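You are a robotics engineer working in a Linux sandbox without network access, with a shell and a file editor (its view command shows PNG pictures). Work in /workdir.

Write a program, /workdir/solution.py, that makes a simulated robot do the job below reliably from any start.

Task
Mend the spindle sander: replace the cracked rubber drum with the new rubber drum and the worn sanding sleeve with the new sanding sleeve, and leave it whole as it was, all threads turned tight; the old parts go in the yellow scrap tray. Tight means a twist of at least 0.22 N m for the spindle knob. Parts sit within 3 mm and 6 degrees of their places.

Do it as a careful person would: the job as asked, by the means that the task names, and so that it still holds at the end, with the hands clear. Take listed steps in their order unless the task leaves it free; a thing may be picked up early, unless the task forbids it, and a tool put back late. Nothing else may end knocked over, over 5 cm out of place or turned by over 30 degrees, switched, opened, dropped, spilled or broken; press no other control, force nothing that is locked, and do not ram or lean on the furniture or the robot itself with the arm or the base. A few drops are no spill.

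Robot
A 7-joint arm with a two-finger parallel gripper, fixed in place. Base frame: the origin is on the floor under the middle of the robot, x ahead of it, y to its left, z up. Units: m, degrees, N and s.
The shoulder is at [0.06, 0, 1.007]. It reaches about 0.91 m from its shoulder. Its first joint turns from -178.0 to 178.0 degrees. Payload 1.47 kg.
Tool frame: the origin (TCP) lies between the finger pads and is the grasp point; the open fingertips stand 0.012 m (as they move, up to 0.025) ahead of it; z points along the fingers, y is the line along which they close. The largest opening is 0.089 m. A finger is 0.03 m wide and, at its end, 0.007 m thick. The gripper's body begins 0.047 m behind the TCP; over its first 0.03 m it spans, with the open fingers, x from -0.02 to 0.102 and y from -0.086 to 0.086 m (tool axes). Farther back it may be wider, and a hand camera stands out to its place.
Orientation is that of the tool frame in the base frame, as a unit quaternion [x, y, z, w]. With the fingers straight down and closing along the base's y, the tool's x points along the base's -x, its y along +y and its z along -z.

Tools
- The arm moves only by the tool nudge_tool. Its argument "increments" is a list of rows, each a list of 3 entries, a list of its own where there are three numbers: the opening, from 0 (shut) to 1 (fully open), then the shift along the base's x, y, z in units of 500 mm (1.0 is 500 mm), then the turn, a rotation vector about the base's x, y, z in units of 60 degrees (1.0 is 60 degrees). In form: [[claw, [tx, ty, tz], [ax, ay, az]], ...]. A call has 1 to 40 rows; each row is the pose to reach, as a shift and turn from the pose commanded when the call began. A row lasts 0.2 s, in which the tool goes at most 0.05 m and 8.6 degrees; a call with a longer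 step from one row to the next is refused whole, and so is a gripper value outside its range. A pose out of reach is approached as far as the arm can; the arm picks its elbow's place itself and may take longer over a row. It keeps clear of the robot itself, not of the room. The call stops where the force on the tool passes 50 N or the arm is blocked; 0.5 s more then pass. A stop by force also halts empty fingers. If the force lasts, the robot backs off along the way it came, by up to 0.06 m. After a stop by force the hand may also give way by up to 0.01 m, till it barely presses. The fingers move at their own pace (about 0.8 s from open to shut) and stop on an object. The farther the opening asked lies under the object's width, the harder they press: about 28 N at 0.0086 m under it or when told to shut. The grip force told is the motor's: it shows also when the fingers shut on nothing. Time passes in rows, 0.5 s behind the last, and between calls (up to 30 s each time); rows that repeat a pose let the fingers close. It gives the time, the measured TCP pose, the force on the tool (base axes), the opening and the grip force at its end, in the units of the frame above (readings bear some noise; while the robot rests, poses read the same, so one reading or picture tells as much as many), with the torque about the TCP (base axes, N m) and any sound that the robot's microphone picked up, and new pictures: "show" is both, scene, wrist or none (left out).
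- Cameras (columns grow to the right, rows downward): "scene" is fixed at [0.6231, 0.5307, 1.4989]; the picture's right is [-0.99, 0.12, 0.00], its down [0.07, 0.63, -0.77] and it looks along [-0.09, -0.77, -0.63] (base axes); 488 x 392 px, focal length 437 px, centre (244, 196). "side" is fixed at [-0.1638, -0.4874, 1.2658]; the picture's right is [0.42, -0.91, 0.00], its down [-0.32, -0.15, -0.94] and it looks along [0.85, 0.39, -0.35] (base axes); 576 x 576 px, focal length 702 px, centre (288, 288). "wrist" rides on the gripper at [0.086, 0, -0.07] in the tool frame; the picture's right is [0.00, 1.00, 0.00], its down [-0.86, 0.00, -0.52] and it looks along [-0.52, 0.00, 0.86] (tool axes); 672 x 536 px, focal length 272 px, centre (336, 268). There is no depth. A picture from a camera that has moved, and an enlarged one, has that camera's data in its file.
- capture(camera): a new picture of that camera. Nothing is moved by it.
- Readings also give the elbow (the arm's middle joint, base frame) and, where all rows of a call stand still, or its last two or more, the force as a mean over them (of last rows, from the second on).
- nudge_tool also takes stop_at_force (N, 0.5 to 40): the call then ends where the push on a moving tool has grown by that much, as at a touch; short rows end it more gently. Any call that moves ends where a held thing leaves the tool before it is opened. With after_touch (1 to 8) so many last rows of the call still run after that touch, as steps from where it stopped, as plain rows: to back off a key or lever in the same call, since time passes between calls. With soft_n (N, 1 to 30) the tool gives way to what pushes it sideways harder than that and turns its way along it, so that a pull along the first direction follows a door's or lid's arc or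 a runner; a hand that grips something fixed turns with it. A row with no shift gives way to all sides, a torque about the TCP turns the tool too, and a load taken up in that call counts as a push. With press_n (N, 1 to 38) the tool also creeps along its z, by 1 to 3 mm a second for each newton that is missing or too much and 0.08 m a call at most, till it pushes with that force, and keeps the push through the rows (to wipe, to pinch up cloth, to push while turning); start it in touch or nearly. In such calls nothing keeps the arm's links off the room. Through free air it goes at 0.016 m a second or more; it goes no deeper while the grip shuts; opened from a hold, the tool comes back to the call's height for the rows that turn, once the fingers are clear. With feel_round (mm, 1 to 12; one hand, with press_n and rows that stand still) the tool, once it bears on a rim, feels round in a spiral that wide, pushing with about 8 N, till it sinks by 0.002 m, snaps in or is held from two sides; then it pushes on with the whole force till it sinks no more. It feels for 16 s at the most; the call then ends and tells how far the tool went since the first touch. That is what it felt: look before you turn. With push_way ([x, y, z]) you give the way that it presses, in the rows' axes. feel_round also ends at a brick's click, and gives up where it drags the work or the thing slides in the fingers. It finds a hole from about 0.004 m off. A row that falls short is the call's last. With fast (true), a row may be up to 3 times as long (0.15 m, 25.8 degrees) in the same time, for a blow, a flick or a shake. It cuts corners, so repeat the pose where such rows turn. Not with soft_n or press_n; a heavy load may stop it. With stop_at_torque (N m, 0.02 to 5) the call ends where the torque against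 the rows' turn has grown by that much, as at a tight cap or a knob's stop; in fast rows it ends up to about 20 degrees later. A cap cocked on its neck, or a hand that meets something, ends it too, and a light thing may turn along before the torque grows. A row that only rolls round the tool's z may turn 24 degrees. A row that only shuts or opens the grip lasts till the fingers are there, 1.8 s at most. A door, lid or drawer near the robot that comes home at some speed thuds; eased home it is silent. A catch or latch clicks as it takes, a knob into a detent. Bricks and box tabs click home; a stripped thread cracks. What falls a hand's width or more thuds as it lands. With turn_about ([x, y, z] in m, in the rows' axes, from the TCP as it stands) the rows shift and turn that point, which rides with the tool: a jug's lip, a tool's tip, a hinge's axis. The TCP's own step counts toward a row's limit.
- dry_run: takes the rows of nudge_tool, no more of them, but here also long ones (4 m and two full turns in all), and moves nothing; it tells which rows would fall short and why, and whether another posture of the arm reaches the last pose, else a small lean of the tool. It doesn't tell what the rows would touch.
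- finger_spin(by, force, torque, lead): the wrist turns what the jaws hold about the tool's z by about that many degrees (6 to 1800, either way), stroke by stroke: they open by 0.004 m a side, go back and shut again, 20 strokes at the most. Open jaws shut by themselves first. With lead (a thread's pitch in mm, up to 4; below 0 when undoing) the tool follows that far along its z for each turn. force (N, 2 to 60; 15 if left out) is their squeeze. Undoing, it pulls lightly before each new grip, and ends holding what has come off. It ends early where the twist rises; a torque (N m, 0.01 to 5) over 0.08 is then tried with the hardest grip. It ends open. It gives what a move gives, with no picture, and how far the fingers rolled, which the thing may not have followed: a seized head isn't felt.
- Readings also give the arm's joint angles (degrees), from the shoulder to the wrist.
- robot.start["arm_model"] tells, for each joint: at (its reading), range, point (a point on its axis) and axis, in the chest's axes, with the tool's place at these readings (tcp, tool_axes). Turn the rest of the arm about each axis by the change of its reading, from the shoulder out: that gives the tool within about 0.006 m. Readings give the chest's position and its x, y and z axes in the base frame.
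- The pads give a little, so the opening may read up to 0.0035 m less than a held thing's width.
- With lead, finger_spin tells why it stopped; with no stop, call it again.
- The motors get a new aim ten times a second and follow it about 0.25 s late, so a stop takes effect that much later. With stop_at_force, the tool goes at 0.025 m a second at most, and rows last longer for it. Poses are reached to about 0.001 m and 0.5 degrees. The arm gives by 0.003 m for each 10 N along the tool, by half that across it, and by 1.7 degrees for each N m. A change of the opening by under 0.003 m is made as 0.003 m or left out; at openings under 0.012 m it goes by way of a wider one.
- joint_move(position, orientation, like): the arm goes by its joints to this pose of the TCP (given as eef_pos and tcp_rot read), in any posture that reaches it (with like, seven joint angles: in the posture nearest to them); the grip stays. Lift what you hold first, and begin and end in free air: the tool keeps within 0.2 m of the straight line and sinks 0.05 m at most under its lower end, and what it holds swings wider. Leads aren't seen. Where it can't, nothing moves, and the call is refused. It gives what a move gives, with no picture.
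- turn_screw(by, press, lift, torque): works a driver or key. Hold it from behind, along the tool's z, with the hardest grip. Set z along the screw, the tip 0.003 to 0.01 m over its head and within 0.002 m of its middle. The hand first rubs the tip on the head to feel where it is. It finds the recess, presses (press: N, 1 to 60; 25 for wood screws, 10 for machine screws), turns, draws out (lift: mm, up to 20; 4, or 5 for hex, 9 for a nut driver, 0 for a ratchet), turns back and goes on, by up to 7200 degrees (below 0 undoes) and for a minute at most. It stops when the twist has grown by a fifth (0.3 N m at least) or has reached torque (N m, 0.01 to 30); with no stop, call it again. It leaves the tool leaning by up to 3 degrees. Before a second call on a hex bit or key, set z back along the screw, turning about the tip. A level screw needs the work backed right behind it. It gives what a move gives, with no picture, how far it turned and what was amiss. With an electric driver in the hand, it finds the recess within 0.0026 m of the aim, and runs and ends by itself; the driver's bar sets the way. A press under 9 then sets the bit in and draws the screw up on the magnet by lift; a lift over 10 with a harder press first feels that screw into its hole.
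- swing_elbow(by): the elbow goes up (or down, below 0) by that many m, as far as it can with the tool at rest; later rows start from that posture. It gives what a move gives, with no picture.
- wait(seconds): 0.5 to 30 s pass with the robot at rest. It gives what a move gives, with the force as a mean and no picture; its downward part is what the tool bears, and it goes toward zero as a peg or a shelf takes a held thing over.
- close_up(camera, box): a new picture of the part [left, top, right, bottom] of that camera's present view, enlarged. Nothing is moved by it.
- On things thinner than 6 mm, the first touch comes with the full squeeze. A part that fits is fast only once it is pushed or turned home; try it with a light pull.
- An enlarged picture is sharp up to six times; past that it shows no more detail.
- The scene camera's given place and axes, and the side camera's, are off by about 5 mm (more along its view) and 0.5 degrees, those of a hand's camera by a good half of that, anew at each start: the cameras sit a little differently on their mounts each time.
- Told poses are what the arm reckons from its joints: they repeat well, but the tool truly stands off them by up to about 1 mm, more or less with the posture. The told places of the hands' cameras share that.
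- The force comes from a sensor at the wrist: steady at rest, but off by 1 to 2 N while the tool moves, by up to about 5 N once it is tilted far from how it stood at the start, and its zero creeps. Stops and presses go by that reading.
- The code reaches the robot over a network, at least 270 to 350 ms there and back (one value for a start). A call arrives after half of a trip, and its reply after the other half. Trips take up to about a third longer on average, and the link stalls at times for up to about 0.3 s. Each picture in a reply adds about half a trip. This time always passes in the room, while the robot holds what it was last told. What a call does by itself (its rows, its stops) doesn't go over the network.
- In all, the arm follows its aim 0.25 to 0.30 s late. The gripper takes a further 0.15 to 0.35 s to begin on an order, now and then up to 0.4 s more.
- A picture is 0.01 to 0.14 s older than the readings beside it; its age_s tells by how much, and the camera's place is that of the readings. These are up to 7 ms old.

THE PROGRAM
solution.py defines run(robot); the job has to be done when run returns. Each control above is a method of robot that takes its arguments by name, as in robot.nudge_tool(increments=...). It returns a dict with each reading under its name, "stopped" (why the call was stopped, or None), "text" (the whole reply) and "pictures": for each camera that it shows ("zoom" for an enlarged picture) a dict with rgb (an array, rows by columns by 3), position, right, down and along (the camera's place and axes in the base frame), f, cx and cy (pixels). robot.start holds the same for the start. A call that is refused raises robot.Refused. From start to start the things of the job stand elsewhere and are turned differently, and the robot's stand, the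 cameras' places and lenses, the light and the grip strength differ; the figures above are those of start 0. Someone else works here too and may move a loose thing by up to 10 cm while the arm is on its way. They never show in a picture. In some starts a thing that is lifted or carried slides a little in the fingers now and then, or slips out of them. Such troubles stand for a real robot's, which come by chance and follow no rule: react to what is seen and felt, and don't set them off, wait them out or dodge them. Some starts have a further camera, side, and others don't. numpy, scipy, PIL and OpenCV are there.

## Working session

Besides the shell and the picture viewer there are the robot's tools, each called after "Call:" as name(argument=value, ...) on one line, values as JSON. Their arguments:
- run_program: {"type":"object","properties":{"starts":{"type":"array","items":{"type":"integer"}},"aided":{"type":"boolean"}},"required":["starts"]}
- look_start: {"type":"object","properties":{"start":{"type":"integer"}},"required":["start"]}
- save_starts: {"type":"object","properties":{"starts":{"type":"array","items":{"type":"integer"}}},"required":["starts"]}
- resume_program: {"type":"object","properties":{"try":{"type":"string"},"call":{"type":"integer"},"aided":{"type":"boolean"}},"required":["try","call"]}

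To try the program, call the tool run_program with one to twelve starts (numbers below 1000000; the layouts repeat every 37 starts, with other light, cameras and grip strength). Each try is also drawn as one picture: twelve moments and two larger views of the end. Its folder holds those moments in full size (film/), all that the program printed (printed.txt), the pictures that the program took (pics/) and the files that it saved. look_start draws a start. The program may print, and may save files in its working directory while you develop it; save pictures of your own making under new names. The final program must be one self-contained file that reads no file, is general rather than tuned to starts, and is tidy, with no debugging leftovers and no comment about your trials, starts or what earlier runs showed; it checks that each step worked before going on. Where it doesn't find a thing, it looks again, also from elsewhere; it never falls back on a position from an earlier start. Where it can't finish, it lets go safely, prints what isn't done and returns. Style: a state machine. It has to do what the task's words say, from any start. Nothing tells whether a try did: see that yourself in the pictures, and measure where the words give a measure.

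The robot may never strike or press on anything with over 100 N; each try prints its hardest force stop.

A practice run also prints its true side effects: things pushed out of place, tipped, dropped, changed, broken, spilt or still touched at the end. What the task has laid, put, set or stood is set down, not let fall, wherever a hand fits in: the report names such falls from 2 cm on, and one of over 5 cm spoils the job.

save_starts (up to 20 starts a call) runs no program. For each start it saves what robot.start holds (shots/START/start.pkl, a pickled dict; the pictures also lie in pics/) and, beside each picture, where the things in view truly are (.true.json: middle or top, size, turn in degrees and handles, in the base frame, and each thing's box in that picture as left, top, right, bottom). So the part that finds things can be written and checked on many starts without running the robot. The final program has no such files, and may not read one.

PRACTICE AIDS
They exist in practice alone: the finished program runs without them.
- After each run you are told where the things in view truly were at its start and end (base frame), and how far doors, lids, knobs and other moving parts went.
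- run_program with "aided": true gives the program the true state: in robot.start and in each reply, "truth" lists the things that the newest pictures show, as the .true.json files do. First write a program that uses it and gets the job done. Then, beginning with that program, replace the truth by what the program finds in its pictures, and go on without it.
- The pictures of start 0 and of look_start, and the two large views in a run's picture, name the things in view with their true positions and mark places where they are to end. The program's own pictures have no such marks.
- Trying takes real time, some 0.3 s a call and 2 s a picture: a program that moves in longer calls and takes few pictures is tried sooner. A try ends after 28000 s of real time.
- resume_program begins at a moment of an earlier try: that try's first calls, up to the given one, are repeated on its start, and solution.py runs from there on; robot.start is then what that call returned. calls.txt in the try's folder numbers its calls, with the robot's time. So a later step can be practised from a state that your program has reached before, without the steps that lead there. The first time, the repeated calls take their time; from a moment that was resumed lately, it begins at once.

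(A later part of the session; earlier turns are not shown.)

```bash
cd /workdir && cat src/30_arm.py src/40_bench.py src/45_find.py
```

```text
# ---------------------------------------------------------------------------
# The hand and the arm
# ---------------------------------------------------------------------------

FULL_OPENING = 0.089
SPARE_OPENING = 0.018   # the fingers open this much wider than a part
PAD = 0.012             # the middle of the pads, ahead of the TCP
FINGERTIP = 0.0245      # ahead of the TCP, with a part in the grip
FINGER_WIDTH = 0.030
WRIST_BACK, WRIST_ASIDE = 0.247, 0.076  # from the TCP to the arm's wrist
WRIST_REACH = 0.637     # from the shoulder
MOST_ROLL = 140.0       # of the hand, from facing straight away from the robot


def finger_boxes(opening):
    """The fingers and their links in the tool frame, each as its x, y and z range."""
    gap = opening / 2
    return [box for s in (-1, 1) for box in (
        ((-0.015, 0.015), (s * gap, s * (gap + 0.008)), (FINGERTIP - 0.030, FINGERTIP)),
        ((-0.016, 0.016), (s * gap, s * (gap + 0.026)), (FINGERTIP - 0.062, FINGERTIP - 0.032)),
        ((-0.018, 0.018), (s * gap, s * (gap + 0.042)), (-0.090, FINGERTIP - 0.056)))]


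PALM_BOX = ((-0.024, 0.024), (-0.055, 0.055), (-0.075, -0.047))
BODY_BOXES = [((-0.038, 0.038), (-0.055, 0.055), (-0.150, -0.080)),
              ((-0.060, 0.070), (-0.018, 0.018), (-0.125, -0.088)),
              ((0.066, 0.106), (-0.018, 0.018), (-0.102, -0.060)),
              ((-0.045, 0.045), (-0.045, 0.045), (-0.290, -0.160))]


def hand_points(opening):
    """Points spread over the hand in the tool frame, closest together near the fingers."""
    spaced = [(box, 0.014) for box in finger_boxes(opening) + [PALM_BOX]] + [(box, 0.035) for box in BODY_BOXES]
    return np.vstack([grid(*[np.linspace(a, b, 2 + int(abs(b - a) / step)) for a, b in box])
                      for box, step in spaced])


@dataclass
class Tool:
    """A pose of the tool frame."""
    position: np.ndarray
    turn: Rot

    @classmethod
    def facing(cls, position, heading, lean=0.0):
        """Fingers down with the camera's side towards the heading; a lean points the fingers that way too."""
        x = level(heading)
        upright = Rot.from_matrix(np.column_stack([x, np.cross(x, UP), -UP]))
        return cls(position, upright * Rot.from_euler("y", lean, degrees=True))

    @property
    def axes(self):
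        return self.turn.as_matrix().T

    @property
    def swing(self):
        return turn_between(-UP, self.axes[2])

    @property
    def heading(self):
        return float(heading_of(self.swing.inv().apply(self.axes[0])))

    def moved(self, shift):
        return Tool(self.position + shift, self.turn)

    def raised_to(self, z):
        return Tool(at_height(self.position, z), self.turn)

    def to_base(self, points):
        return self.position + points @ self.axes

    def carry(self, held):
        """The pose of a thing that has the pose `held` in the tool frame."""
        return Pose(self.to_base(held.centre), held.axis @ self.axes, held.spin + self.heading)

    def relate(self, pose):
        """The pose of a thing in the tool frame."""
        return Pose(self.axes @ (pose.centre - self.position), self.axes @ pose.axis, pose.spin - self.heading)


class Arm:
    """The robot's controls in absolute poses, and its wrist camera."""

    def __init__(self, robot):
        self.robot = robot
        self.shoulder = np.add(robot.start["chest position"], robot.start["arm_model"]["point"][0])
        self.opening = FULL_OPENING     # as asked
        self.holding = False
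        self.mount = np.zeros(6)
        self._note(robot.start)
        self.start_view = View(robot.start["pictures"]["wrist"])
        self.start_pose = self.pose

    def _note(self, reply, aim=None):
        """Keeps the readings. Rows count from the commanded pose, which is reckoned as `aim`."""
        self.reply = reply
        self.pose = Tool(np.array(reply["eef_pos"], float), Rot.from_quat(reply["tcp_rot"]))
        self.aim = self.pose
        if aim and not reply["stopped"]:
            slack = (self.pose.turn * aim.turn.inv()).as_rotvec()
            self.aim = Tool(0.7 * aim.position + 0.3 * self.pose.position, Rot.from_rotvec(0.3 * slack) * aim.turn)
        if self.holding and not self.grips():
            self.holding = False
            raise Setback("it slipped out of the fingers")

    # -- reach --

    def azimuth(self, point):
        return float(heading_of(point - self.shoulder))

    def roll(self, tool):
        """About the angle of the last joint in this pose; the hand can't turn through 180 degrees of it."""
        roll, joint = wrap(self.azimuth(tool.position) - tool.heading), self.reply["joint angles"][6]
        return roll if abs(roll) < MOST_ROLL + 10.0 else joint + wrap(roll - joint)

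    def overreach(self, tool):
        along = tool.axes[2]
        hand = tool.position - WRIST_BACK * along - self.shoulder
        return np.hypot(hand @ along, np.linalg.norm(np.cross(hand, along)) - WRIST_ASIDE) - WRIST_REACH

    def reaches(self, tool):
        return self.overreach(tool) <= 0.0 and abs(wrap(self.azimuth(tool.position) - tool.heading)) <= MOST_ROLL

    def within_reach(self, tool):
        """The pose, drawn towards the robot as far as need be."""
        inward = -0.004 * level(self.azimuth(tool.position))
        while self.overreach(tool) > 0.0 and level_gap(tool.position, self.shoulder) > 0.2:
            tool = tool.moved(inward)
        return tool

    # -- moves --

    def between(self, start, goal, step):
        """Poses along the straight way, turning in the sense that the wrist allows."""
        turn = wrap(self.azimuth(goal.position) - self.azimuth(start.position)) - self.roll(goal) + self.roll(start)
        swings = start.swing.as_rotvec(degrees=True), goal.swing.as_rotvec(degrees=True)
        shift, swing, heading = goal.position - start.position, swings[1] - swings[0], start.heading
        count = int(np.ceil(max(np.linalg.norm(shift) / step, (abs(turn) + np.linalg.norm(swing)) / 7.5, 1.0)))
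        return [Tool(start.position + share * shift, Rot.from_rotvec(swings[0] + share * swing, degrees=True)
                     * Tool.facing(None, heading + share * turn).turn) for share in np.arange(1, count + 1) / count]

    def _row(self, tool):
        shift = (tool.position - self.aim.position) / 0.5
        turn = (tool.turn * self.aim.turn.inv()).as_rotvec(degrees=True) / 60.0
        return [self.opening / FULL_OPENING, shift.tolist(), turn.tolist()]

    def _follow(self, goal, step, **options):
        """Goes straight to the goal; true if the move was stopped on its way."""
        path = self.between(self.aim, goal, step)
        for first in range(0, len(path), 20):
            leg = path[first:first + 20]
            self._note(self.robot.nudge_tool(increments=[self._row(tool) for tool in leg], **options), leg[-1])
            if self.reply["stopped"]:
                return True
        return False

    def move(self, goal, step=0.035):
        if self._follow(goal, step):
            raise Setback(f"the arm was stopped ({self.reply['stopped']})")

    def settle(self, goal):
        """Goes to the goal, and corrects what the readings show to be left."""
        for _ in range(4):
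            self.move(goal, 0.02)
            if (np.linalg.norm(self.pose.position - goal.position) < 0.0005
                    and np.degrees((self.pose.turn * goal.turn.inv()).magnitude()) < 0.6):
                break

    def probe(self, goal, force, step=0.003):
        """Goes slowly to the goal; true if a touch ended the move."""
        return self._follow(goal, step, stop_at_force=force)

    def feel_down(self, radius_mm):
        """Presses down, feeling round for the way in, until the held part sinks no more."""
        self._note(self.robot.nudge_tool(increments=[self._row(self.aim)] * 3, press_n=8.0,
                                         feel_round=radius_mm, push_way=[0.0, 0.0, -1.0]))

    def unfold(self, azimuth):
        """Takes a posture with the elbow up and the hand high, from which plain rows go on smoothly."""
        height = self.shoulder[2] + 0.14
        for distance, roll in grid([0.42, 0.36, 0.48], [90.0, 30.0, -90.0]):
            tool = Tool.facing(at_height(self.shoulder + distance * level(azimuth), height), azimuth - roll)
            try:
                self._note(self.robot.joint_move(
                    position=tool.position.tolist(), orientation=tool.turn.as_quat().tolist(),
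                    like=[azimuth, 0.0, 0.0, 90.0, 0.0, 90.0, float(roll)]))
                return
            except self.robot.Refused:
                continue

    # -- fingers --

    def set_opening(self, opening):
        self.holding = False
        self.opening = opening
        self._note(self.robot.nudge_tool(increments=[self._row(self.aim)]), self.aim)

    def grips(self):
        return self.reply["opening"] > self.opening + 0.0008 and self.reply["grip_force"] > 2.0

    def spin(self, degrees, force, torque):
        """Turns the knob along its thread, stroke by stroke; gives the reason if it ended early."""
        self.holding = False
        self._note(self.robot.finger_spin(by=degrees, force=force, torque=torque,
                                          lead=float(np.copysign(THREAD_PITCH_MM, degrees))))
        self.opening = self.reply["opening"]
        return self.reply["stopped"]

    # -- camera --

    def look(self):
        """The wrist camera's whole picture, with the hand itself left out."""
        view = View(self.robot.capture(camera="wrist")["pictures"]["wrist"], self.mount)
        for box in finger_boxes(self.reply["opening"]) + [PALM_BOX]:
            view.hide(self.pose.to_base(grid(*box)))
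        return view

    def look_at(self, points):
        """An enlarged picture of the place that these points take up."""
        view, size = self.start_view, np.array(self.start_view.rgb.shape[1::-1])
        pixels = view.project(self.start_pose.to_base((points - self.pose.position) @ self.pose.axes.T))
        low, high = pixels.min(axis=0), pixels.max(axis=0)
        half = size * np.clip(np.max((high - low + 30.0) / size), 0.17, 1.0) / 2
        middle = np.clip((low + high) / 2, half, size - half)
        box = np.round(np.r_[middle - half, middle + half]).astype(int).tolist()
        return View(self.robot.close_up(camera="wrist", box=box)["pictures"]["zoom"], self.mount)


# ---------------------------------------------------------------------------
# The bench: where things are, and where the hand has room
# ---------------------------------------------------------------------------

@dataclass
class Block:
    """A box, widened by `radius` round its third axis. The hand likes to keep `room` from it."""
    centre: np.ndarray
    axes: np.ndarray
    half: tuple
    radius: float = 0.0
    room: float = 0.012

    @classmethod
    def upright(cls, pose, along, across, heights, **more):
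        """The box with these ranges along, across and above a pose."""
        ranges = np.array([along, across, heights])
        axes = np.array([level(pose.spin), level(pose.spin + 90.0), UP])
        return cls(pose.offset(*ranges.mean(axis=1)), axes, np.ptp(ranges, axis=1) / 2, **more)

    def distance(self, points):
        beyond = np.maximum(abs((points - self.centre) @ self.axes.T) - self.half, 0.0)
        return np.hypot(np.maximum(np.hypot(beyond[..., 0], beyond[..., 1]) - self.radius, 0.0), beyond[..., 2])


def clearance(blocks, points):
    return np.min([block.distance(points) for block in blocks], axis=0)


def crowding(blocks, points):
    """0 where the points have all the room they like, infinite where they touch a block."""
    shares = np.array([block.distance(points).min() / block.room for block in blocks])
    return np.inf if shares.min() < 0.1 else float(np.sum(np.maximum(1.0 - shares, 0.0) ** 2))


class Bench:
    """What is known of the things on the bench. The sander's pose is that of its plate: it runs along
    the bench, and across it leads away from the robot."""

    def __init__(self, sander):
        self.sander = sander
        self.leaflet = None
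        self.tray = None
        self.parts = {name: self.seat(name) for name in (OLD_DRUM, OLD_SLEEVE, FLANGE, SPACER, KNOB)}

    @property
    def top(self):
        return self.sander.centre[2] - SANDER_HEIGHT

    @property
    def stud_top(self):
        return self.sander.centre[2] + STUD_TOP

    def seat(self, name):
        shape = SHAPES[name]
        return Pose(self.sander.offset(0.0, 0.0, shape.seat + shape.height / 2))

    def on_spindle(self, pose):
        return level_gap(pose.centre, self.sander.centre) < 0.006 and pose.tilt < 20.0

    @staticmethod
    def over(pose, panel, points, margin=0.0):
        """Which points lie over a level panel, at least the margin inside its edge."""
        away = points - pose.centre
        return ((abs(away @ level(pose.spin)) < panel.length / 2 - margin)
                & (abs(away @ level(pose.spin + 90.0)) < panel.width / 2 - margin))

    def in_tray(self, pose):
        return bool(self.tray and self.over(self.tray, TRAY, pose.centre, 0.008))

    def floor(self, points):
        """The height of what a thing would rest on at these points."""
        heights = np.where(self.over(self.sander, PLATE, points), self.sander.centre[2], self.top)
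        return heights + (TRAY_FLOOR * self.over(self.tray, TRAY, points) if self.tray else 0.0)

    def standing(self, name, point):
        return Pose(at_height(point, self.floor(point) + SHAPES[name].height / 2))

    def fixtures(self):
        sander, down = self.sander, -SANDER_HEIGHT
        blocks = [Block.upright(sander, (-2.0, 2.0), (-2.0, 2.0), (-1.0, down), room=0.002),
                  Block.upright(sander, (-0.09, 0.09), (-0.08, 0.08), (down, 0.0), room=0.002),
                  Block.upright(sander, (-0.102, 0.112), (-0.086, 0.082), (down, -0.014)),
                  Block.upright(sander, (-2.0, 2.0), (0.32, 1.0), (down, 1.0), room=0.02)]
        leaflet, half = self.leaflet, LEAFLET.length / 2
        if not leaflet:
            leaflet, half = Pose(sander.offset(0.0, 0.15, down + 0.132), spin=sander.spin), 1.0
        along = level(leaflet.spin)
        rising = Rot.from_rotvec(LEAFLET.slope * along, degrees=True).apply(level(leaflet.spin + 90.0))
        face = np.cross(along, rising)
        return blocks + [Block(leaflet.centre - 0.1 * face, np.array([along, rising, face]),
                               (half, LEAFLET.width / 2, 0.1), room=0.025)]

    def blocks(self, without=()):
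        """Everything that the hand must keep clear of."""
        blocks = self.fixtures()
        blocks.append(Block.upright(self.sander, (0.0, 0.0), (0.0, 0.0), (0.0, STUD_TOP),
                                    radius=SHAFT_RADIUS, room=0.005))
        if self.tray:
            x, y, down = TRAY.length / 2, TRAY.width / 2, (-TRAY_RIM, 0.0)
            for s in (-1, 1):
                blocks.append(Block.upright(self.tray, (s * x, s * x), (-y, y), down, radius=0.002, room=0.006))
                blocks.append(Block.upright(self.tray, (-x, x), (s * y, s * y), down, radius=0.002, room=0.006))
        for name, pose in self.parts.items():
            if name not in without:
                shape, axes = SHAPES[name], turn_between(UP, pose.axis).as_matrix().T
                blocks.append(Block(pose.centre, axes, (0.0, 0.0, shape.height / 2), shape.radius + shape.lobe,
                                    room=0.002 if self.on_spindle(pose) else 0.012))
        return blocks

    def in_sight(self, eye, points):
        """Which points the sander and the leaflet leave free for this eye."""
        rays = points[:, None] + np.linspace(0.0, 1.0, 30)[:, None] * (eye - points)[:, None]
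        return clearance(self.fixtures(), rays).min(axis=1) > 0.0

    def spare_places(self):
        """Points on the plate and beside the sander where a part can wait."""
        corners = grid([-0.064, 0.064], [-0.052, 0.052])
        beside = grid([-0.18, 0.18], [-0.13, -0.065, 0.0])
        return [self.sander.offset(*point) for point in np.vstack([corners, beside])]

    def tray_places(self):
        return [self.tray.offset(*point) for point in grid([0.0, -0.018, 0.018], [-0.034, 0.034])]

    def free_for(self, name, point, spacing):
        return all(level_gap(pose.centre, point) >= spacing or self.on_spindle(pose)
                   for other, pose in self.parts.items() if other != name)


class Planner:
    """Chooses grips, set-downs and ways that the arm reaches and that keep clear of the bench's things."""

    HEADINGS = np.arange(-135.0, 136.0, 15.0)   # from straight away from the robot
    LEANS = (0.0, 12.0, 20.0, 28.0, 36.0, 44.0)
    TRAVEL_ROOM = 0.012

    def __init__(self, arm, bench):
        self.arm, self.bench = arm, bench

    @staticmethod
    def grip_on(name, pose, heading, lean):
        """The tool's pose with its pads on an upright part."""
        shape, tool = SHAPES[name], Tool.facing(pose.centre, heading, lean)
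        corner = (FINGERTIP - PAD) * np.cos(np.radians(lean)) + FINGER_WIDTH / 2 * abs(np.sin(np.radians(lean)))
        height = max(shape.grip_height + FINGERTIP - PAD, 0.003 + corner) - shape.height / 2
        return tool.moved(height * UP - PAD * tool.axes[2])

    @staticmethod
    def bringing(held, target, heading):
        """The tool's pose that stands the held part upright at the target."""
        tool = Tool.facing(target.centre, heading, np.degrees(np.arctan2(held.axis[0], -held.axis[2])))
        return tool.moved(-held.centre @ tool.axes)

    def hover(self, name, pose, tool):
        """The pose straight above, with the fingertips clear of the part and of the spindle."""
        top = pose.centre[2] + SHAPES[name].underside(pose.axis)
        if self.bench.on_spindle(pose):
            top = max(top, self.bench.stud_top)
        return tool.raised_to(top + 0.012 + FINGERTIP + FINGER_WIDTH / 2 * abs(tool.axes[0][2]))

    def _cost(self, name, pose, tool, blocks):
        """How unwelcome it is to come down from above to this pose at a part."""
        above = self.hover(name, pose, tool)
        if not (self.arm.reaches(tool) and self.arm.reaches(above)):
            return np.inf
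        hand = hand_points(SHAPES[name].width + SPARE_OPENING)
        column = [tool.raised_to(z) for z in np.linspace(tool.position[2], above.position[2], 3)]
        eye = above.to_base(np.array([0.086, 0.0, -0.07]))
        hidden = not self.bench.in_sight(eye, pose.centre[None])[0]
        return (crowding(blocks, np.vstack([each.to_base(hand) for each in column])) + 0.3 * hidden
                + 0.0004 * abs(self.arm.roll(tool) - self.arm.roll(self.arm.pose)))

    def _best(self, name, options):
        """The cheapest of the options (pose, tool, extra cost), or None if none is possible."""
        blocks = self.bench.blocks(without=[name])
        costs = [self._cost(name, pose, tool, blocks) + extra for pose, tool, extra in options]
        return options[int(np.argmin(costs))][:2] if min(costs, default=np.inf) < np.inf else None

    def _headings(self, pose):
        azimuth = self.arm.azimuth(pose.centre)
        return azimuth + (np.array([-90.0, 90.0]) if self.bench.on_spindle(pose) else self.HEADINGS)

    def grip(self, name, pose, leans=LEANS):
        """The best grip on a part, or None. The knob is taken across two of its flats."""
        options = []
        for lean in leans:
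            headings = self.arm.azimuth(pose.centre) + self.HEADINGS if lean else self._headings(pose)
            if SHAPES[name].lobe and not self.bench.on_spindle(pose):
                headings = pose.spin + np.arange(0.0, 360.0, 60.0)
            options += [(pose, self.grip_on(name, pose, heading, lean), 0.3 * bool(lean) + 0.005 * lean)
                        for heading in headings]
        best = self._best(name, options)

    def set_down(self, name, held, targets, extras=None):
        """The best of the targets for the held part with the tool's pose there, or None."""
        return self._best(name, [(target, self.bringing(held, target, heading), extra)
                                 for target, extra in zip(targets, extras or [0.0] * len(targets))
                                 for heading in self._headings(target)])

    def into_tray(self, name, held):
        places = [point for point in self.bench.tray_places() if self.bench.free_for(name, point, 0.045)]
        return self.set_down(name, held, [self.bench.standing(name, point) for point in places],
                             [2.0 * level_gap(point, self.bench.tray.centre) for point in places])

    def aside(self, name, held):
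        """A near spare place from which the part can be taken again with the hand upright."""
        bench = self.bench
        targets = [bench.standing(name, point) for point in bench.spare_places()
                   if bench.free_for(name, point, 0.08)
                   and not (bench.tray and bench.over(bench.tray, TRAY, point, -0.04))]
        targets = [target for target in targets if self.grip(name, target, leans=[0.0])]
        return self.set_down(name, held, targets, [3.0 * level_gap(target.centre, self.arm.pose.position)
                                                   + level_gap(target.centre, self.arm.shoulder) for target in targets])

    def way(self, goal, load=None):
        """The corners of the lowest way to the goal (up, across, down) that keeps clear of everything."""
        arm, blocks = self.arm, self.bench.blocks()
        points = hand_points(arm.opening) if load is None else np.vstack([hand_points(arm.opening), load])

        def room(tools):
            return clearance(blocks, np.vstack([tool.to_base(points) for tool in tools])).min()

        start = arm.aim
        needed = max(min(self.TRAVEL_ROOM, room([start]), room([goal])) - 0.002, 0.001)
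        lowest = max(start.position[2], goal.position[2])
        for height in lowest + np.r_[np.arange(0.0, 0.1, 0.015), np.arange(0.1, 0.3, 0.03)]:
            corners = [arm.within_reach(tool.raised_to(height)) for tool in (start, goal)] + [goal]
            path = [tool for a, b in zip([start] + corners, corners) for tool in arm.between(a, b, 0.01)]
            if room(path) >= needed and max(map(arm.overreach, path)) < 0.006:
                return [b for a, b in zip([start] + corners, corners)
                        if np.linalg.norm(b.position - a.position) > 0.002 or b is corners[1]]
        raise Setback("there is no clear way for the hand")


# ---------------------------------------------------------------------------
# Finding things
# ---------------------------------------------------------------------------

SURE = 0.40     # the score that a match needs in a search
LIKELY = 0.25   # and at a place where the thing is expected


def lobes(shape):
    return spinning(24.0, 12.0) if shape.lobe else []


def find_insert(view, near, reach):
    return match([view], INSERT, Pose(near), sliding(reach, 0.005))


def find_sander(views, centre, azimuth):
    """The plate's pose round the insert, turned so that across it leads away from the robot."""
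    found = match(views, PLATE, Pose(centre, spin=azimuth - 90.0), sliding(0.0, 0.001) + spinning(88.0, 2.0))
    if found.score < LIKELY:
        raise Setback("the sander's plate is not seen clearly")
    return Pose(centre, spin=found.pose.spin)


def find_leaflet(views, bench):
    sander = bench.sander
    guess = Pose(sander.offset(0.0, 0.18, 0.132 - SANDER_HEIGHT), spin=sander.spin)
    found = match(views, LEAFLET, guess, [Freedom(0.3, 0.008, shift=level(sander.spin)), Freedom(
        0.08, 0.008, shift=level(sander.spin + 90.0))] + spinning(14.0, 2.0), keep=6)
    return found.pose if found.score > LIKELY else None


def find_tray(view, bench, near, reach):
    found = match([view], TRAY, Pose(at_height(near, bench.top + TRAY_RIM)),
                  sliding(reach, 0.006) + spinning(87.0, 6.0))
    return found


def find_part(view, bench, name, near, reach, fallen=False):
    """The best match of a part that stands, or if it has fallen also lies, on the bench or the plate."""
    shape, best = SHAPES[name], Match()
    stances = [(UP, lobes(shape))] + [(EAST, [Freedom(84.0, 12.0, tilt=UP)])] * fallen
    for floor in (bench.top, bench.sander.centre[2]):
        def allowed(poses):
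            places = poses.centre
            free = [level_gap(places, pose.centre) > 0.02 for other, pose in bench.parts.items() if other != name]
            return np.all([abs(bench.floor(places) - floor) < 0.01, bench.in_sight(view.eye, places), *free], axis=0)

        for axis, turning in stances:
            guess = Pose(at_height(near, floor + shape.underside(axis)), axis)
            best = max(best, match([view], shape, guess, sliding(reach, 0.0035) + turning, allowed))
    return best


def measure_resting(view, name, guess):
    """A close measure of a part that rests near the guess."""
    shape = SHAPES[name]
    turning = [Freedom(9.0, 3.0, tilt=UP)] if 45.0 < guess.tilt < 135.0 else lobes(shape)
    return match([view], shape, guess, sliding(0.009, 0.001) + turning)


def measure_on_spindle(view, name, seat):
    """A close measure of how high a part sits on the spindle."""
    shape = SHAPES[name]
    play = [replace(freedom, toll=0.01) for freedom in sliding(0.0005, 0.0005)]
    return match([view], shape, replace(seat, centre=seat.centre + 0.006 * UP),
                 [Freedom(0.012, 0.001, shift=UP)] + play + lobes(shape))


def measure_held(view, name, guess, tool, share=1.0):
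    """A close measure of a part in the fingers, where it can slide and tip between the pads."""
    shape, closing = SHAPES[name], tool.axes[1]
    return match([view], shape, guess,
                 [Freedom(0.012 * share, 0.0012, shift=guess.axis, toll=0.002),
                  Freedom(0.006 * share, 0.0012, shift=np.cross(closing, guess.axis), toll=0.004),
                  Freedom(0.0, 0.0008, shift=closing, toll=0.004),
                  Freedom(14.0 * share, 2.0, tilt=closing, toll=0.004)] + lobes(shape))


def unchanged_score(view, name, pose):
    """How well the picture shows the part within a hair of this pose."""
    return match([view], SHAPES[name], pose, [Freedom(0.0, 0.0002, shift=way, toll=0.01) for way in np.eye(3)], keep=1).score
```

```bash
cd /workdir && cat src/50_repair.py; cat build.sh
```

```text
# ---------------------------------------------------------------------------
# The job, as a state machine
# ---------------------------------------------------------------------------

class State(Enum):
    LOCATE = auto()     # find the sander
    SURVEY = auto()     # measure it, the camera and the things round it
    UNSCREW = auto()    # turn the knob off its thread
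    SEARCH = auto()     # look for the step's part
    PICK = auto()
    LIFT = auto()
    PLACE = auto()
    VERIFY = auto()     # see where the part has come to rest
    TIGHTEN = auto()
    INSPECT = auto()    # see that the whole job holds
    RECOVER = auto()    # get the hand free after a setback
    GIVE_UP = auto()
    RETREAT = auto()
    END = auto()


class Goal(Enum):
    ASIDE = "set aside"
    TRAY = "put in the scrap tray"
    SPINDLE = "fitted on the spindle"


STEPS = [(KNOB, Goal.ASIDE), (SPACER, Goal.ASIDE), (FLANGE, Goal.ASIDE),
         (OLD_SLEEVE, Goal.TRAY), (OLD_DRUM, Goal.TRAY),
         (NEW_DRUM, Goal.SPINDLE), (NEW_SLEEVE, Goal.SPINDLE),
         (FLANGE, Goal.SPINDLE), (SPACER, Goal.SPINDLE), (KNOB, Goal.SPINDLE)]

# Views of the insert: the hand's heading from straight away from the robot, its lean and its distance.
SURVEY_POSES = [(-90.0, 0.0, 0.29), (-90.0, 0.0, 0.165), (-90.0, -20.0, 0.2), (0.0, 20.0, 0.19),
                (90.0, 22.0, 0.19), (90.0, -20.0, 0.2), (90.0, 0.0, 0.165), (90.0, 0.0, 0.29)]

MOST_SETBACKS = 8       # in one step
TIGHT_TORQUE = 0.5      # N m at the wrist; the thread keeps well over the 0.22 that is asked
SEATED = 0.0025         # how far from its seat a fitted part may be found


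class Repair:
    def __init__(self, robot):
        self.robot, self.arm = robot, Arm(robot)
        self.insert = self.bench = self.planner = None
        self.steps = list(STEPS)
        self.held = None            # the pose, in the tool frame, of the part in the fingers
        self.seen = None            # and how the camera last made it out there
        self.last_seen = None       # where the step's part was last known to be
        self.knob_free = False
        self.setbacks = 0

    def run(self, state=State.LOCATE):
        while state is not State.END:
            try:
                state = getattr(self, state.name.lower())()
            except (Setback, self.robot.Refused) as setback:
                print(f"{state.name}, {self.name}: {setback}")
                state = self.after_setback(state)

    def after_setback(self, state):
        self.setbacks += 1
        if state is State.RETREAT:
            return State.END
        if state is State.GIVE_UP:
            return State.RETREAT
        if self.setbacks > MOST_SETBACKS:
            return State.GIVE_UP
        return State.LOCATE if state in (State.LOCATE, State.SURVEY) else State.RECOVER

    @property
    def name(self):
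        return self.steps[0][0] if self.steps else KNOB

    @property
    def goal(self):
        return self.steps[0][1] if self.steps else Goal.SPINDLE

    @property
    def shape(self):
        return SHAPES[self.name]

    @property
    def carried(self):
        return self.arm.pose.carry(self.held)

    # -- getting about and looking --

    def travel(self, goal):
        load = self.shape.surface(self.held) if self.arm.holding else None
        for corner in self.planner.way(goal, load):
            self.arm.move(corner)

    def is_at(self, tool):
        pose = self.arm.pose
        return (np.linalg.norm(pose.position - tool.position) < 0.004
                and np.degrees((pose.turn * tool.turn.inv()).magnitude()) < 8.0)

    def look_at(self, pose, margin=0.01):
        points = self.shape.surface(pose)
        view = self.arm.look_at(np.vstack([points + margin * way for way in np.vstack([np.eye(3), -np.eye(3)])]))
        plate = self.bench.fixtures()[1]
        if points[:, 2].min() < self.bench.sander.centre[2] - 0.01 and not self.bench.in_sight(view.eye, points + 0.002 * UP).all():
            view.hide(plate.centre + grid(*[(-half, half) for half in plate.half]) @ plate.axes)
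        return view

    def look_down_on(self, point, side):
        """A wide view from above a point, with the camera to one side of the hand."""
        heading = self.arm.azimuth(point) + side
        above = at_height(point, self.bench.sander.centre[2] + 0.19) - 0.04 * level(heading)
        self.travel(self.arm.within_reach(Tool.facing(above, heading)))
        return self.arm.look()

    def viewpoints(self, first):
        """Where to look from, and with the camera on which side, beginning over the given point."""
        sander, side = self.bench.sander, np.copysign(90.0, -self.arm.roll(self.arm.pose))
        others = [sander.offset(*point) for point in grid([-0.22, 0.0, 0.2], [-0.12, 0.08])]
        points = [first] + sorted(others, key=lambda point: level_gap(point, first))
        return [(point, each) for point in points for each in (side, -side)]

    def update_neighbours(self, view):
        """Notes where the tray and the loose parts now are, as far as the view shows them near the hand."""
        bench, hand = self.bench, self.arm.pose.position
        if bench.tray and level_gap(bench.tray.centre, hand) < 0.2:
            found = find_tray(view, bench, bench.tray.centre, 0.12)
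            if found.score > SURE:
                bench.tray = found.pose
        for name, pose in list(bench.parts.items()):
            if name in (NEW_DRUM, NEW_SLEEVE) and not bench.on_spindle(pose) and level_gap(pose.centre, hand) < 0.2:
                found = find_part(view, bench, name, pose.centre, 0.12)
                if found.score > SURE:
                    bench.parts[name] = found.pose

    def seek_tray(self):
        bench = self.bench
        for point, side in self.viewpoints(bench.tray.centre if bench.tray else bench.sander.offset(-0.2, -0.05)):
            found = find_tray(self.look_down_on(point, side), bench, point, 0.2)
            if found.score > SURE:
                bench.tray = found.pose
                return
        raise Setback("the scrap tray is not to be seen")

    def check_grip(self):
        """Sees whether the part has slid in the fingers since the last look, and by how much.

        A squeezed part is measured a little amiss, so only the change between looks is trusted."""
        tool = self.arm.pose
        before = tool.carry(self.seen)
        view = self.look_at(before, 0.012)
        found = measure_held(view, self.name, before, tool)
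        if found.score > max(LIKELY, 1.4 * unchanged_score(view, self.name, before)):
            seen = tool.relate(found.pose)
            self.held = Pose(self.held.centre + seen.centre - self.seen.centre,
                             turn_between(self.seen.axis, seen.axis).apply(self.held.axis), seen.spin)
            self.seen = seen
            print(f"The {self.name} has slid in the fingers.")

    # -- states --

    def locate(self):
        arm = self.arm
        everywhere = at_height(arm.shoulder, USUAL_PLATE_HEIGHT)
        pictures = self.robot.start["pictures"]
        if self.setbacks:
            pictures = {name: self.robot.capture(camera=name)["pictures"][name] for name in pictures}
        found = max(find_insert(View(picture), everywhere, 0.85) for picture in pictures.values())
        for turn in (0.0, 50.0, -50.0, 100.0, -100.0):
            if found.score > SURE:
                break
            arm.unfold(turn)
            found = find_insert(arm.look(), everywhere, 0.85)
        if found.score <= SURE:
            raise Setback("the sander is not to be seen")
        self.insert = found.pose.centre
        return State.SURVEY

    def survey(self):
        arm, azimuth = self.arm, self.arm.azimuth(self.insert)
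        arm.unfold(azimuth)
        views = [arm.look()]
        found = find_insert(views[0], self.insert, 0.08)
        if found.score < LIKELY:
            raise Setback("the sander is not where it seemed to be")
        centre = found.pose.centre
        self.bench = bench = Bench(find_sander(views, centre, azimuth))
        self.planner = Planner(arm, bench)
        surroundings = centre + 0.044 * INSERT.CIRCLE
        close_views = [arm.look_at(surroundings)]
        for side, lean, distance in SURVEY_POSES:
            tool = Tool.facing(centre, azimuth + side, lean)
            self.travel(arm.within_reach(tool.moved(-distance * tool.axes[2])))
            close_views.append(arm.look_at(surroundings))
            if distance > 0.25:
                views.append(arm.look())
        arm.mount, centre = calibrate(close_views, centre)
        for view in views:
            view.remount(arm.mount)

        self.bench = bench = Bench(find_sander(views, centre, azimuth))
        self.planner = Planner(arm, bench)
        bench.leaflet = find_leaflet(views, bench)
        found = max(find_tray(view, bench, centre, 0.4) for view in views)
        bench.tray = found.pose if found.score > SURE else None
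        for name in (NEW_DRUM, NEW_SLEEVE):
            found = max(find_part(view, bench, name, centre, 0.35) for view in views)
            if found.score > SURE:
                bench.parts[name] = found.pose
        self.setbacks = 0
        return State.UNSCREW

    def reach_for_knob(self):
        """Puts the open fingers round the knob on its thread."""
        pose = self.bench.parts[KNOB]
        tool = self.choose_grip(pose)
        self.arm.set_opening(self.shape.width + SPARE_OPENING)
        self.travel(self.planner.hover(KNOB, pose, tool))
        self.come_down(tool)

    def unscrew(self):
        arm = self.arm
        self.reach_for_knob()
        held = arm.pose.relate(self.bench.parts[KNOB])
        for _ in range(6):
            arm.spin(-1080.0, force=30.0, torque=1.0)
            if arm.reply["grip_force"] > 2.0 and abs(arm.reply["opening"] - self.shape.width) < 0.005:
                self.knob_free = True
                self.close_on(arm.pose.carry(held))
                return State.LIFT
        raise Setback("the knob does not come off")

    def search(self):
        bench, name = self.bench, self.name
        bench.parts.pop(name, None)
        first = bench.sander.offset(0.18, 0.0) if self.last_seen is None else self.last_seen
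        for point, side in self.viewpoints(first):
            view = self.look_down_on(point, side)
            self.update_neighbours(view)
            found = find_part(view, bench, name, point, 0.17, fallen=True)
            if level_gap(point, bench.sander.centre) < 0.06:
                seat = bench.seat(name)
                found = max(found, measure_on_spindle(self.look_at(seat, 0.02), name, seat))
            if found.score > SURE:
                bench.parts[name] = found.pose
                return State.PICK
        raise Setback("it is not to be seen")

    def choose_grip(self, pose):
        """A grip with which the part can also be brought to its goal."""
        planner, name = self.planner, self.name
        leans = planner.LEANS
        if self.goal is Goal.TRAY:
            fitting = [lean for lean in leans
                       if planner.into_tray(name, planner.grip_on(name, pose, 0.0, lean).relate(pose))]
            leans = fitting or leans
        tool = planner.grip(name, pose, leans)
        if not tool:
            raise Setback("there is no room to grip it")
        return tool

    def come_down(self, tool):
        self.arm.settle(tool.raised_to(self.arm.pose.position[2]))
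        if self.arm.probe(tool, force=6.0, step=0.005):
            raise Setback("the fingers met something")
        self.arm.settle(tool)

    def close_on(self, pose):
        arm, shape = self.arm, self.shape
        arm.set_opening(shape.width - shape.squeeze)
        if not arm.grips() or abs(arm.reply["opening"] - shape.width) > 0.005:
            raise Setback("it is not between the fingers")
        held, flat = arm.pose.relate(pose), np.array([1.0, 0.0, 1.0])
        self.held = self.seen = Pose(held.centre * flat, unit(held.axis * flat), held.spin)
        self.bench.parts.pop(self.name)
        arm.holding = True
        found = measure_held(self.look_at(self.carried, 0.012), self.name, self.carried, arm.pose, share=0.4)
        if found.score > LIKELY:
            self.seen = arm.pose.relate(found.pose)
            self.held.centre[1] = self.seen.centre[1]

    def pick(self):
        bench, name = self.bench, self.name
        if self.goal is Goal.TRAY and not bench.tray:
            self.seek_tray()
        if name not in bench.parts:
            return State.SEARCH
        self.arm.set_opening(self.shape.width + SPARE_OPENING)
        for looks in range(5):
            pose = bench.parts[name]
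            self.last_seen = pose.centre
            tool = self.choose_grip(pose)
            above = self.planner.hover(name, pose, tool)
            if looks and self.is_at(above):
                break
            self.travel(above)
            if bench.on_spindle(pose):
                break
            self.update_neighbours(self.arm.look())
            if level_gap(bench.parts[name].centre, pose.centre) < 0.008:
                found = measure_resting(self.look_at(pose), name, pose)
                if found.score < LIKELY:
                    raise Setback("it is no longer where it was")
                bench.parts[name] = found.pose
        self.come_down(tool)
        self.close_on(pose)
        return State.LIFT

    def clear_height(self, pose):
        """The height of its middle at which a carried part is well clear of what lies under this pose."""
        bench = self.bench
        under = bench.stud_top if bench.on_spindle(pose) else bench.floor(pose.centre)
        if bench.in_tray(pose):
            under = bench.top + TRAY_RIM
        return under + 0.014 + self.shape.underside(pose.axis)

    def lift(self):
        pose = self.carried
        rise = self.clear_height(pose) - pose.centre[2]
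        if rise > 0.002 and self.arm.probe(self.arm.pose.moved(rise * UP), force=30.0, step=0.005):
            raise Setback("it sticks")
        self.check_grip()
        return State.PLACE

    def choose_target(self):
        """Where the held part goes next: to its goal, or aside if this grip is not fit for that."""
        planner, name, held = self.planner, self.name, self.held
        choice = None
        if self.goal is Goal.TRAY:
            choice = planner.into_tray(name, held)
        elif self.goal is Goal.SPINDLE and angle_between(held.axis, -UP) < 8.0:
            choice = planner.set_down(name, held, [self.bench.seat(name)])
        choice = choice or planner.aside(name, held)
        if not choice:
            raise Setback("there is no room to set it down")
        return choice

    def place(self):
        arm, bench = self.arm, self.bench
        for looks in range(5):
            target, tool = self.choose_target()
            above = tool.moved((self.clear_height(target) - target.centre[2]) * UP)
            if looks and self.is_at(above):
                break
            self.travel(above)
            if not bench.on_spindle(target):
                self.update_neighbours(arm.look())
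            self.check_grip()
        arm.settle(above)
        if bench.on_spindle(target):
            self.slide_on(target, tool)
        else:
            self.set_on(target, tool)
        bench.parts[self.name] = self.carried
        self.last_seen = target.centre
        arm.set_opening(self.shape.width + SPARE_OPENING)
        return State.TIGHTEN if self.name == KNOB and bench.on_spindle(target) else State.VERIFY

    def set_on(self, target, tool):
        """Lowers the part till it rests."""
        touched = self.arm.probe(tool.moved(-0.008 * UP), force=3.0, step=0.002)
        if not touched or self.carried.centre[2] - target.centre[2] > 0.012:
            raise Setback("it does not come to rest where it should")

    def slide_on(self, seat, tool):
        """Lowers the part over the spindle, and feels for the way in where it catches."""
        arm = self.arm
        rest = seat.centre[2] + (THREAD_RUN if self.name == KNOB else 0.0)
        for radius_mm in (3, 3, 5, 0):
            bottom = tool.position[2] + rest - seat.centre[2] - 0.004
            arm.probe(arm.aim.raised_to(bottom), force=4.0)
            if self.carried.centre[2] - rest < SEATED:
                return
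            if radius_mm:
                arm.feel_down(radius_mm)
        raise Setback("it does not go down on the spindle")

    def rise_from(self, pose):
        above = self.planner.hover(self.name, pose, self.arm.aim)
        if above.position[2] > self.arm.aim.position[2]:
            self.arm.move(self.arm.within_reach(above), step=0.015)

    def verify(self):
        bench, name = self.bench, self.name
        pose = bench.parts[name]
        self.rise_from(pose)
        if bench.on_spindle(pose):
            found = measure_on_spindle(self.look_at(pose), name, bench.seat(name))
        else:
            self.update_neighbours(self.arm.look())
            pose = bench.standing(name, pose.centre)
            found = measure_resting(self.look_at(pose), name, pose)
        if found.score < LIKELY:
            raise Setback("it is not where it was set down")
        bench.parts[name] = pose = found.pose
        reached = {Goal.ASIDE: not bench.on_spindle(pose), Goal.TRAY: bench.in_tray(pose),
                   Goal.SPINDLE: np.linalg.norm(pose.centre - bench.seat(name).centre) < SEATED}[self.goal]
        if reached:
            print(f"The {name} is {self.goal.value}.")
            self.steps.pop(0)
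            self.setbacks, self.last_seen = 0, None
        else:
            self.setbacks += 1
        if self.setbacks > MOST_SETBACKS:
            return State.GIVE_UP
        return State.PICK if self.steps else State.INSPECT

    def tighten(self):
        arm, bench = self.arm, self.bench
        pose = Pose(at_height(bench.sander.centre, bench.parts[KNOB].centre[2]))
        arm.settle(self.planner.grip_on(KNOB, pose, arm.pose.heading, 0.0))
        for _ in range(4):
            if arm.spin(900.0, force=20.0, torque=TIGHT_TORQUE):
                bench.parts[KNOB] = bench.seat(KNOB)
                return State.VERIFY
        raise Setback("the knob does not turn tight")

    def inspect(self):
        return State.RETREAT

    def recover(self):
        arm = self.arm
        if arm.holding:
            arm.move(arm.within_reach(arm.pose.moved(0.01 * UP)), step=0.01)
            return State.LIFT
        if self.name not in self.bench.parts:
            self.last_seen = arm.pose.position
        arm.set_opening(self.shape.width + SPARE_OPENING)
        arm.move(arm.within_reach(arm.pose.moved(0.06 * UP)), step=0.015)
        return State.SEARCH if self.knob_free else State.UNSCREW

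    def give_up(self):
        for name, goal in self.steps:
            print(f"Not done: the {name} is not {goal.value}.")
        if self.arm.holding:
            choice = self.planner.aside(self.name, self.held)
            if choice:
                target, tool = choice
                self.travel(tool.moved((self.clear_height(target) - target.centre[2]) * UP))
                self.set_on(target, tool)
                self.arm.set_opening(self.shape.width + SPARE_OPENING)
        return State.RETREAT

    def retreat(self):
        arm = self.arm
        if self.bench:
            azimuth = arm.azimuth(self.bench.sander.centre)
            self.travel(Tool.facing(arm.shoulder + 0.4 * level(azimuth) + 0.12 * UP,
                                    azimuth - np.copysign(90.0, arm.roll(arm.pose))))
        return State.END


def run(robot):
    Repair(robot).run()
#!/bin/bash
cd /workdir; cat src/*.py > solution.py
[ "$1" = dev ] && cat devwrap.py >> solution.py
python3 -c "import ast;ast.parse(open('solution.py').read())"; wc -l solution.py
```

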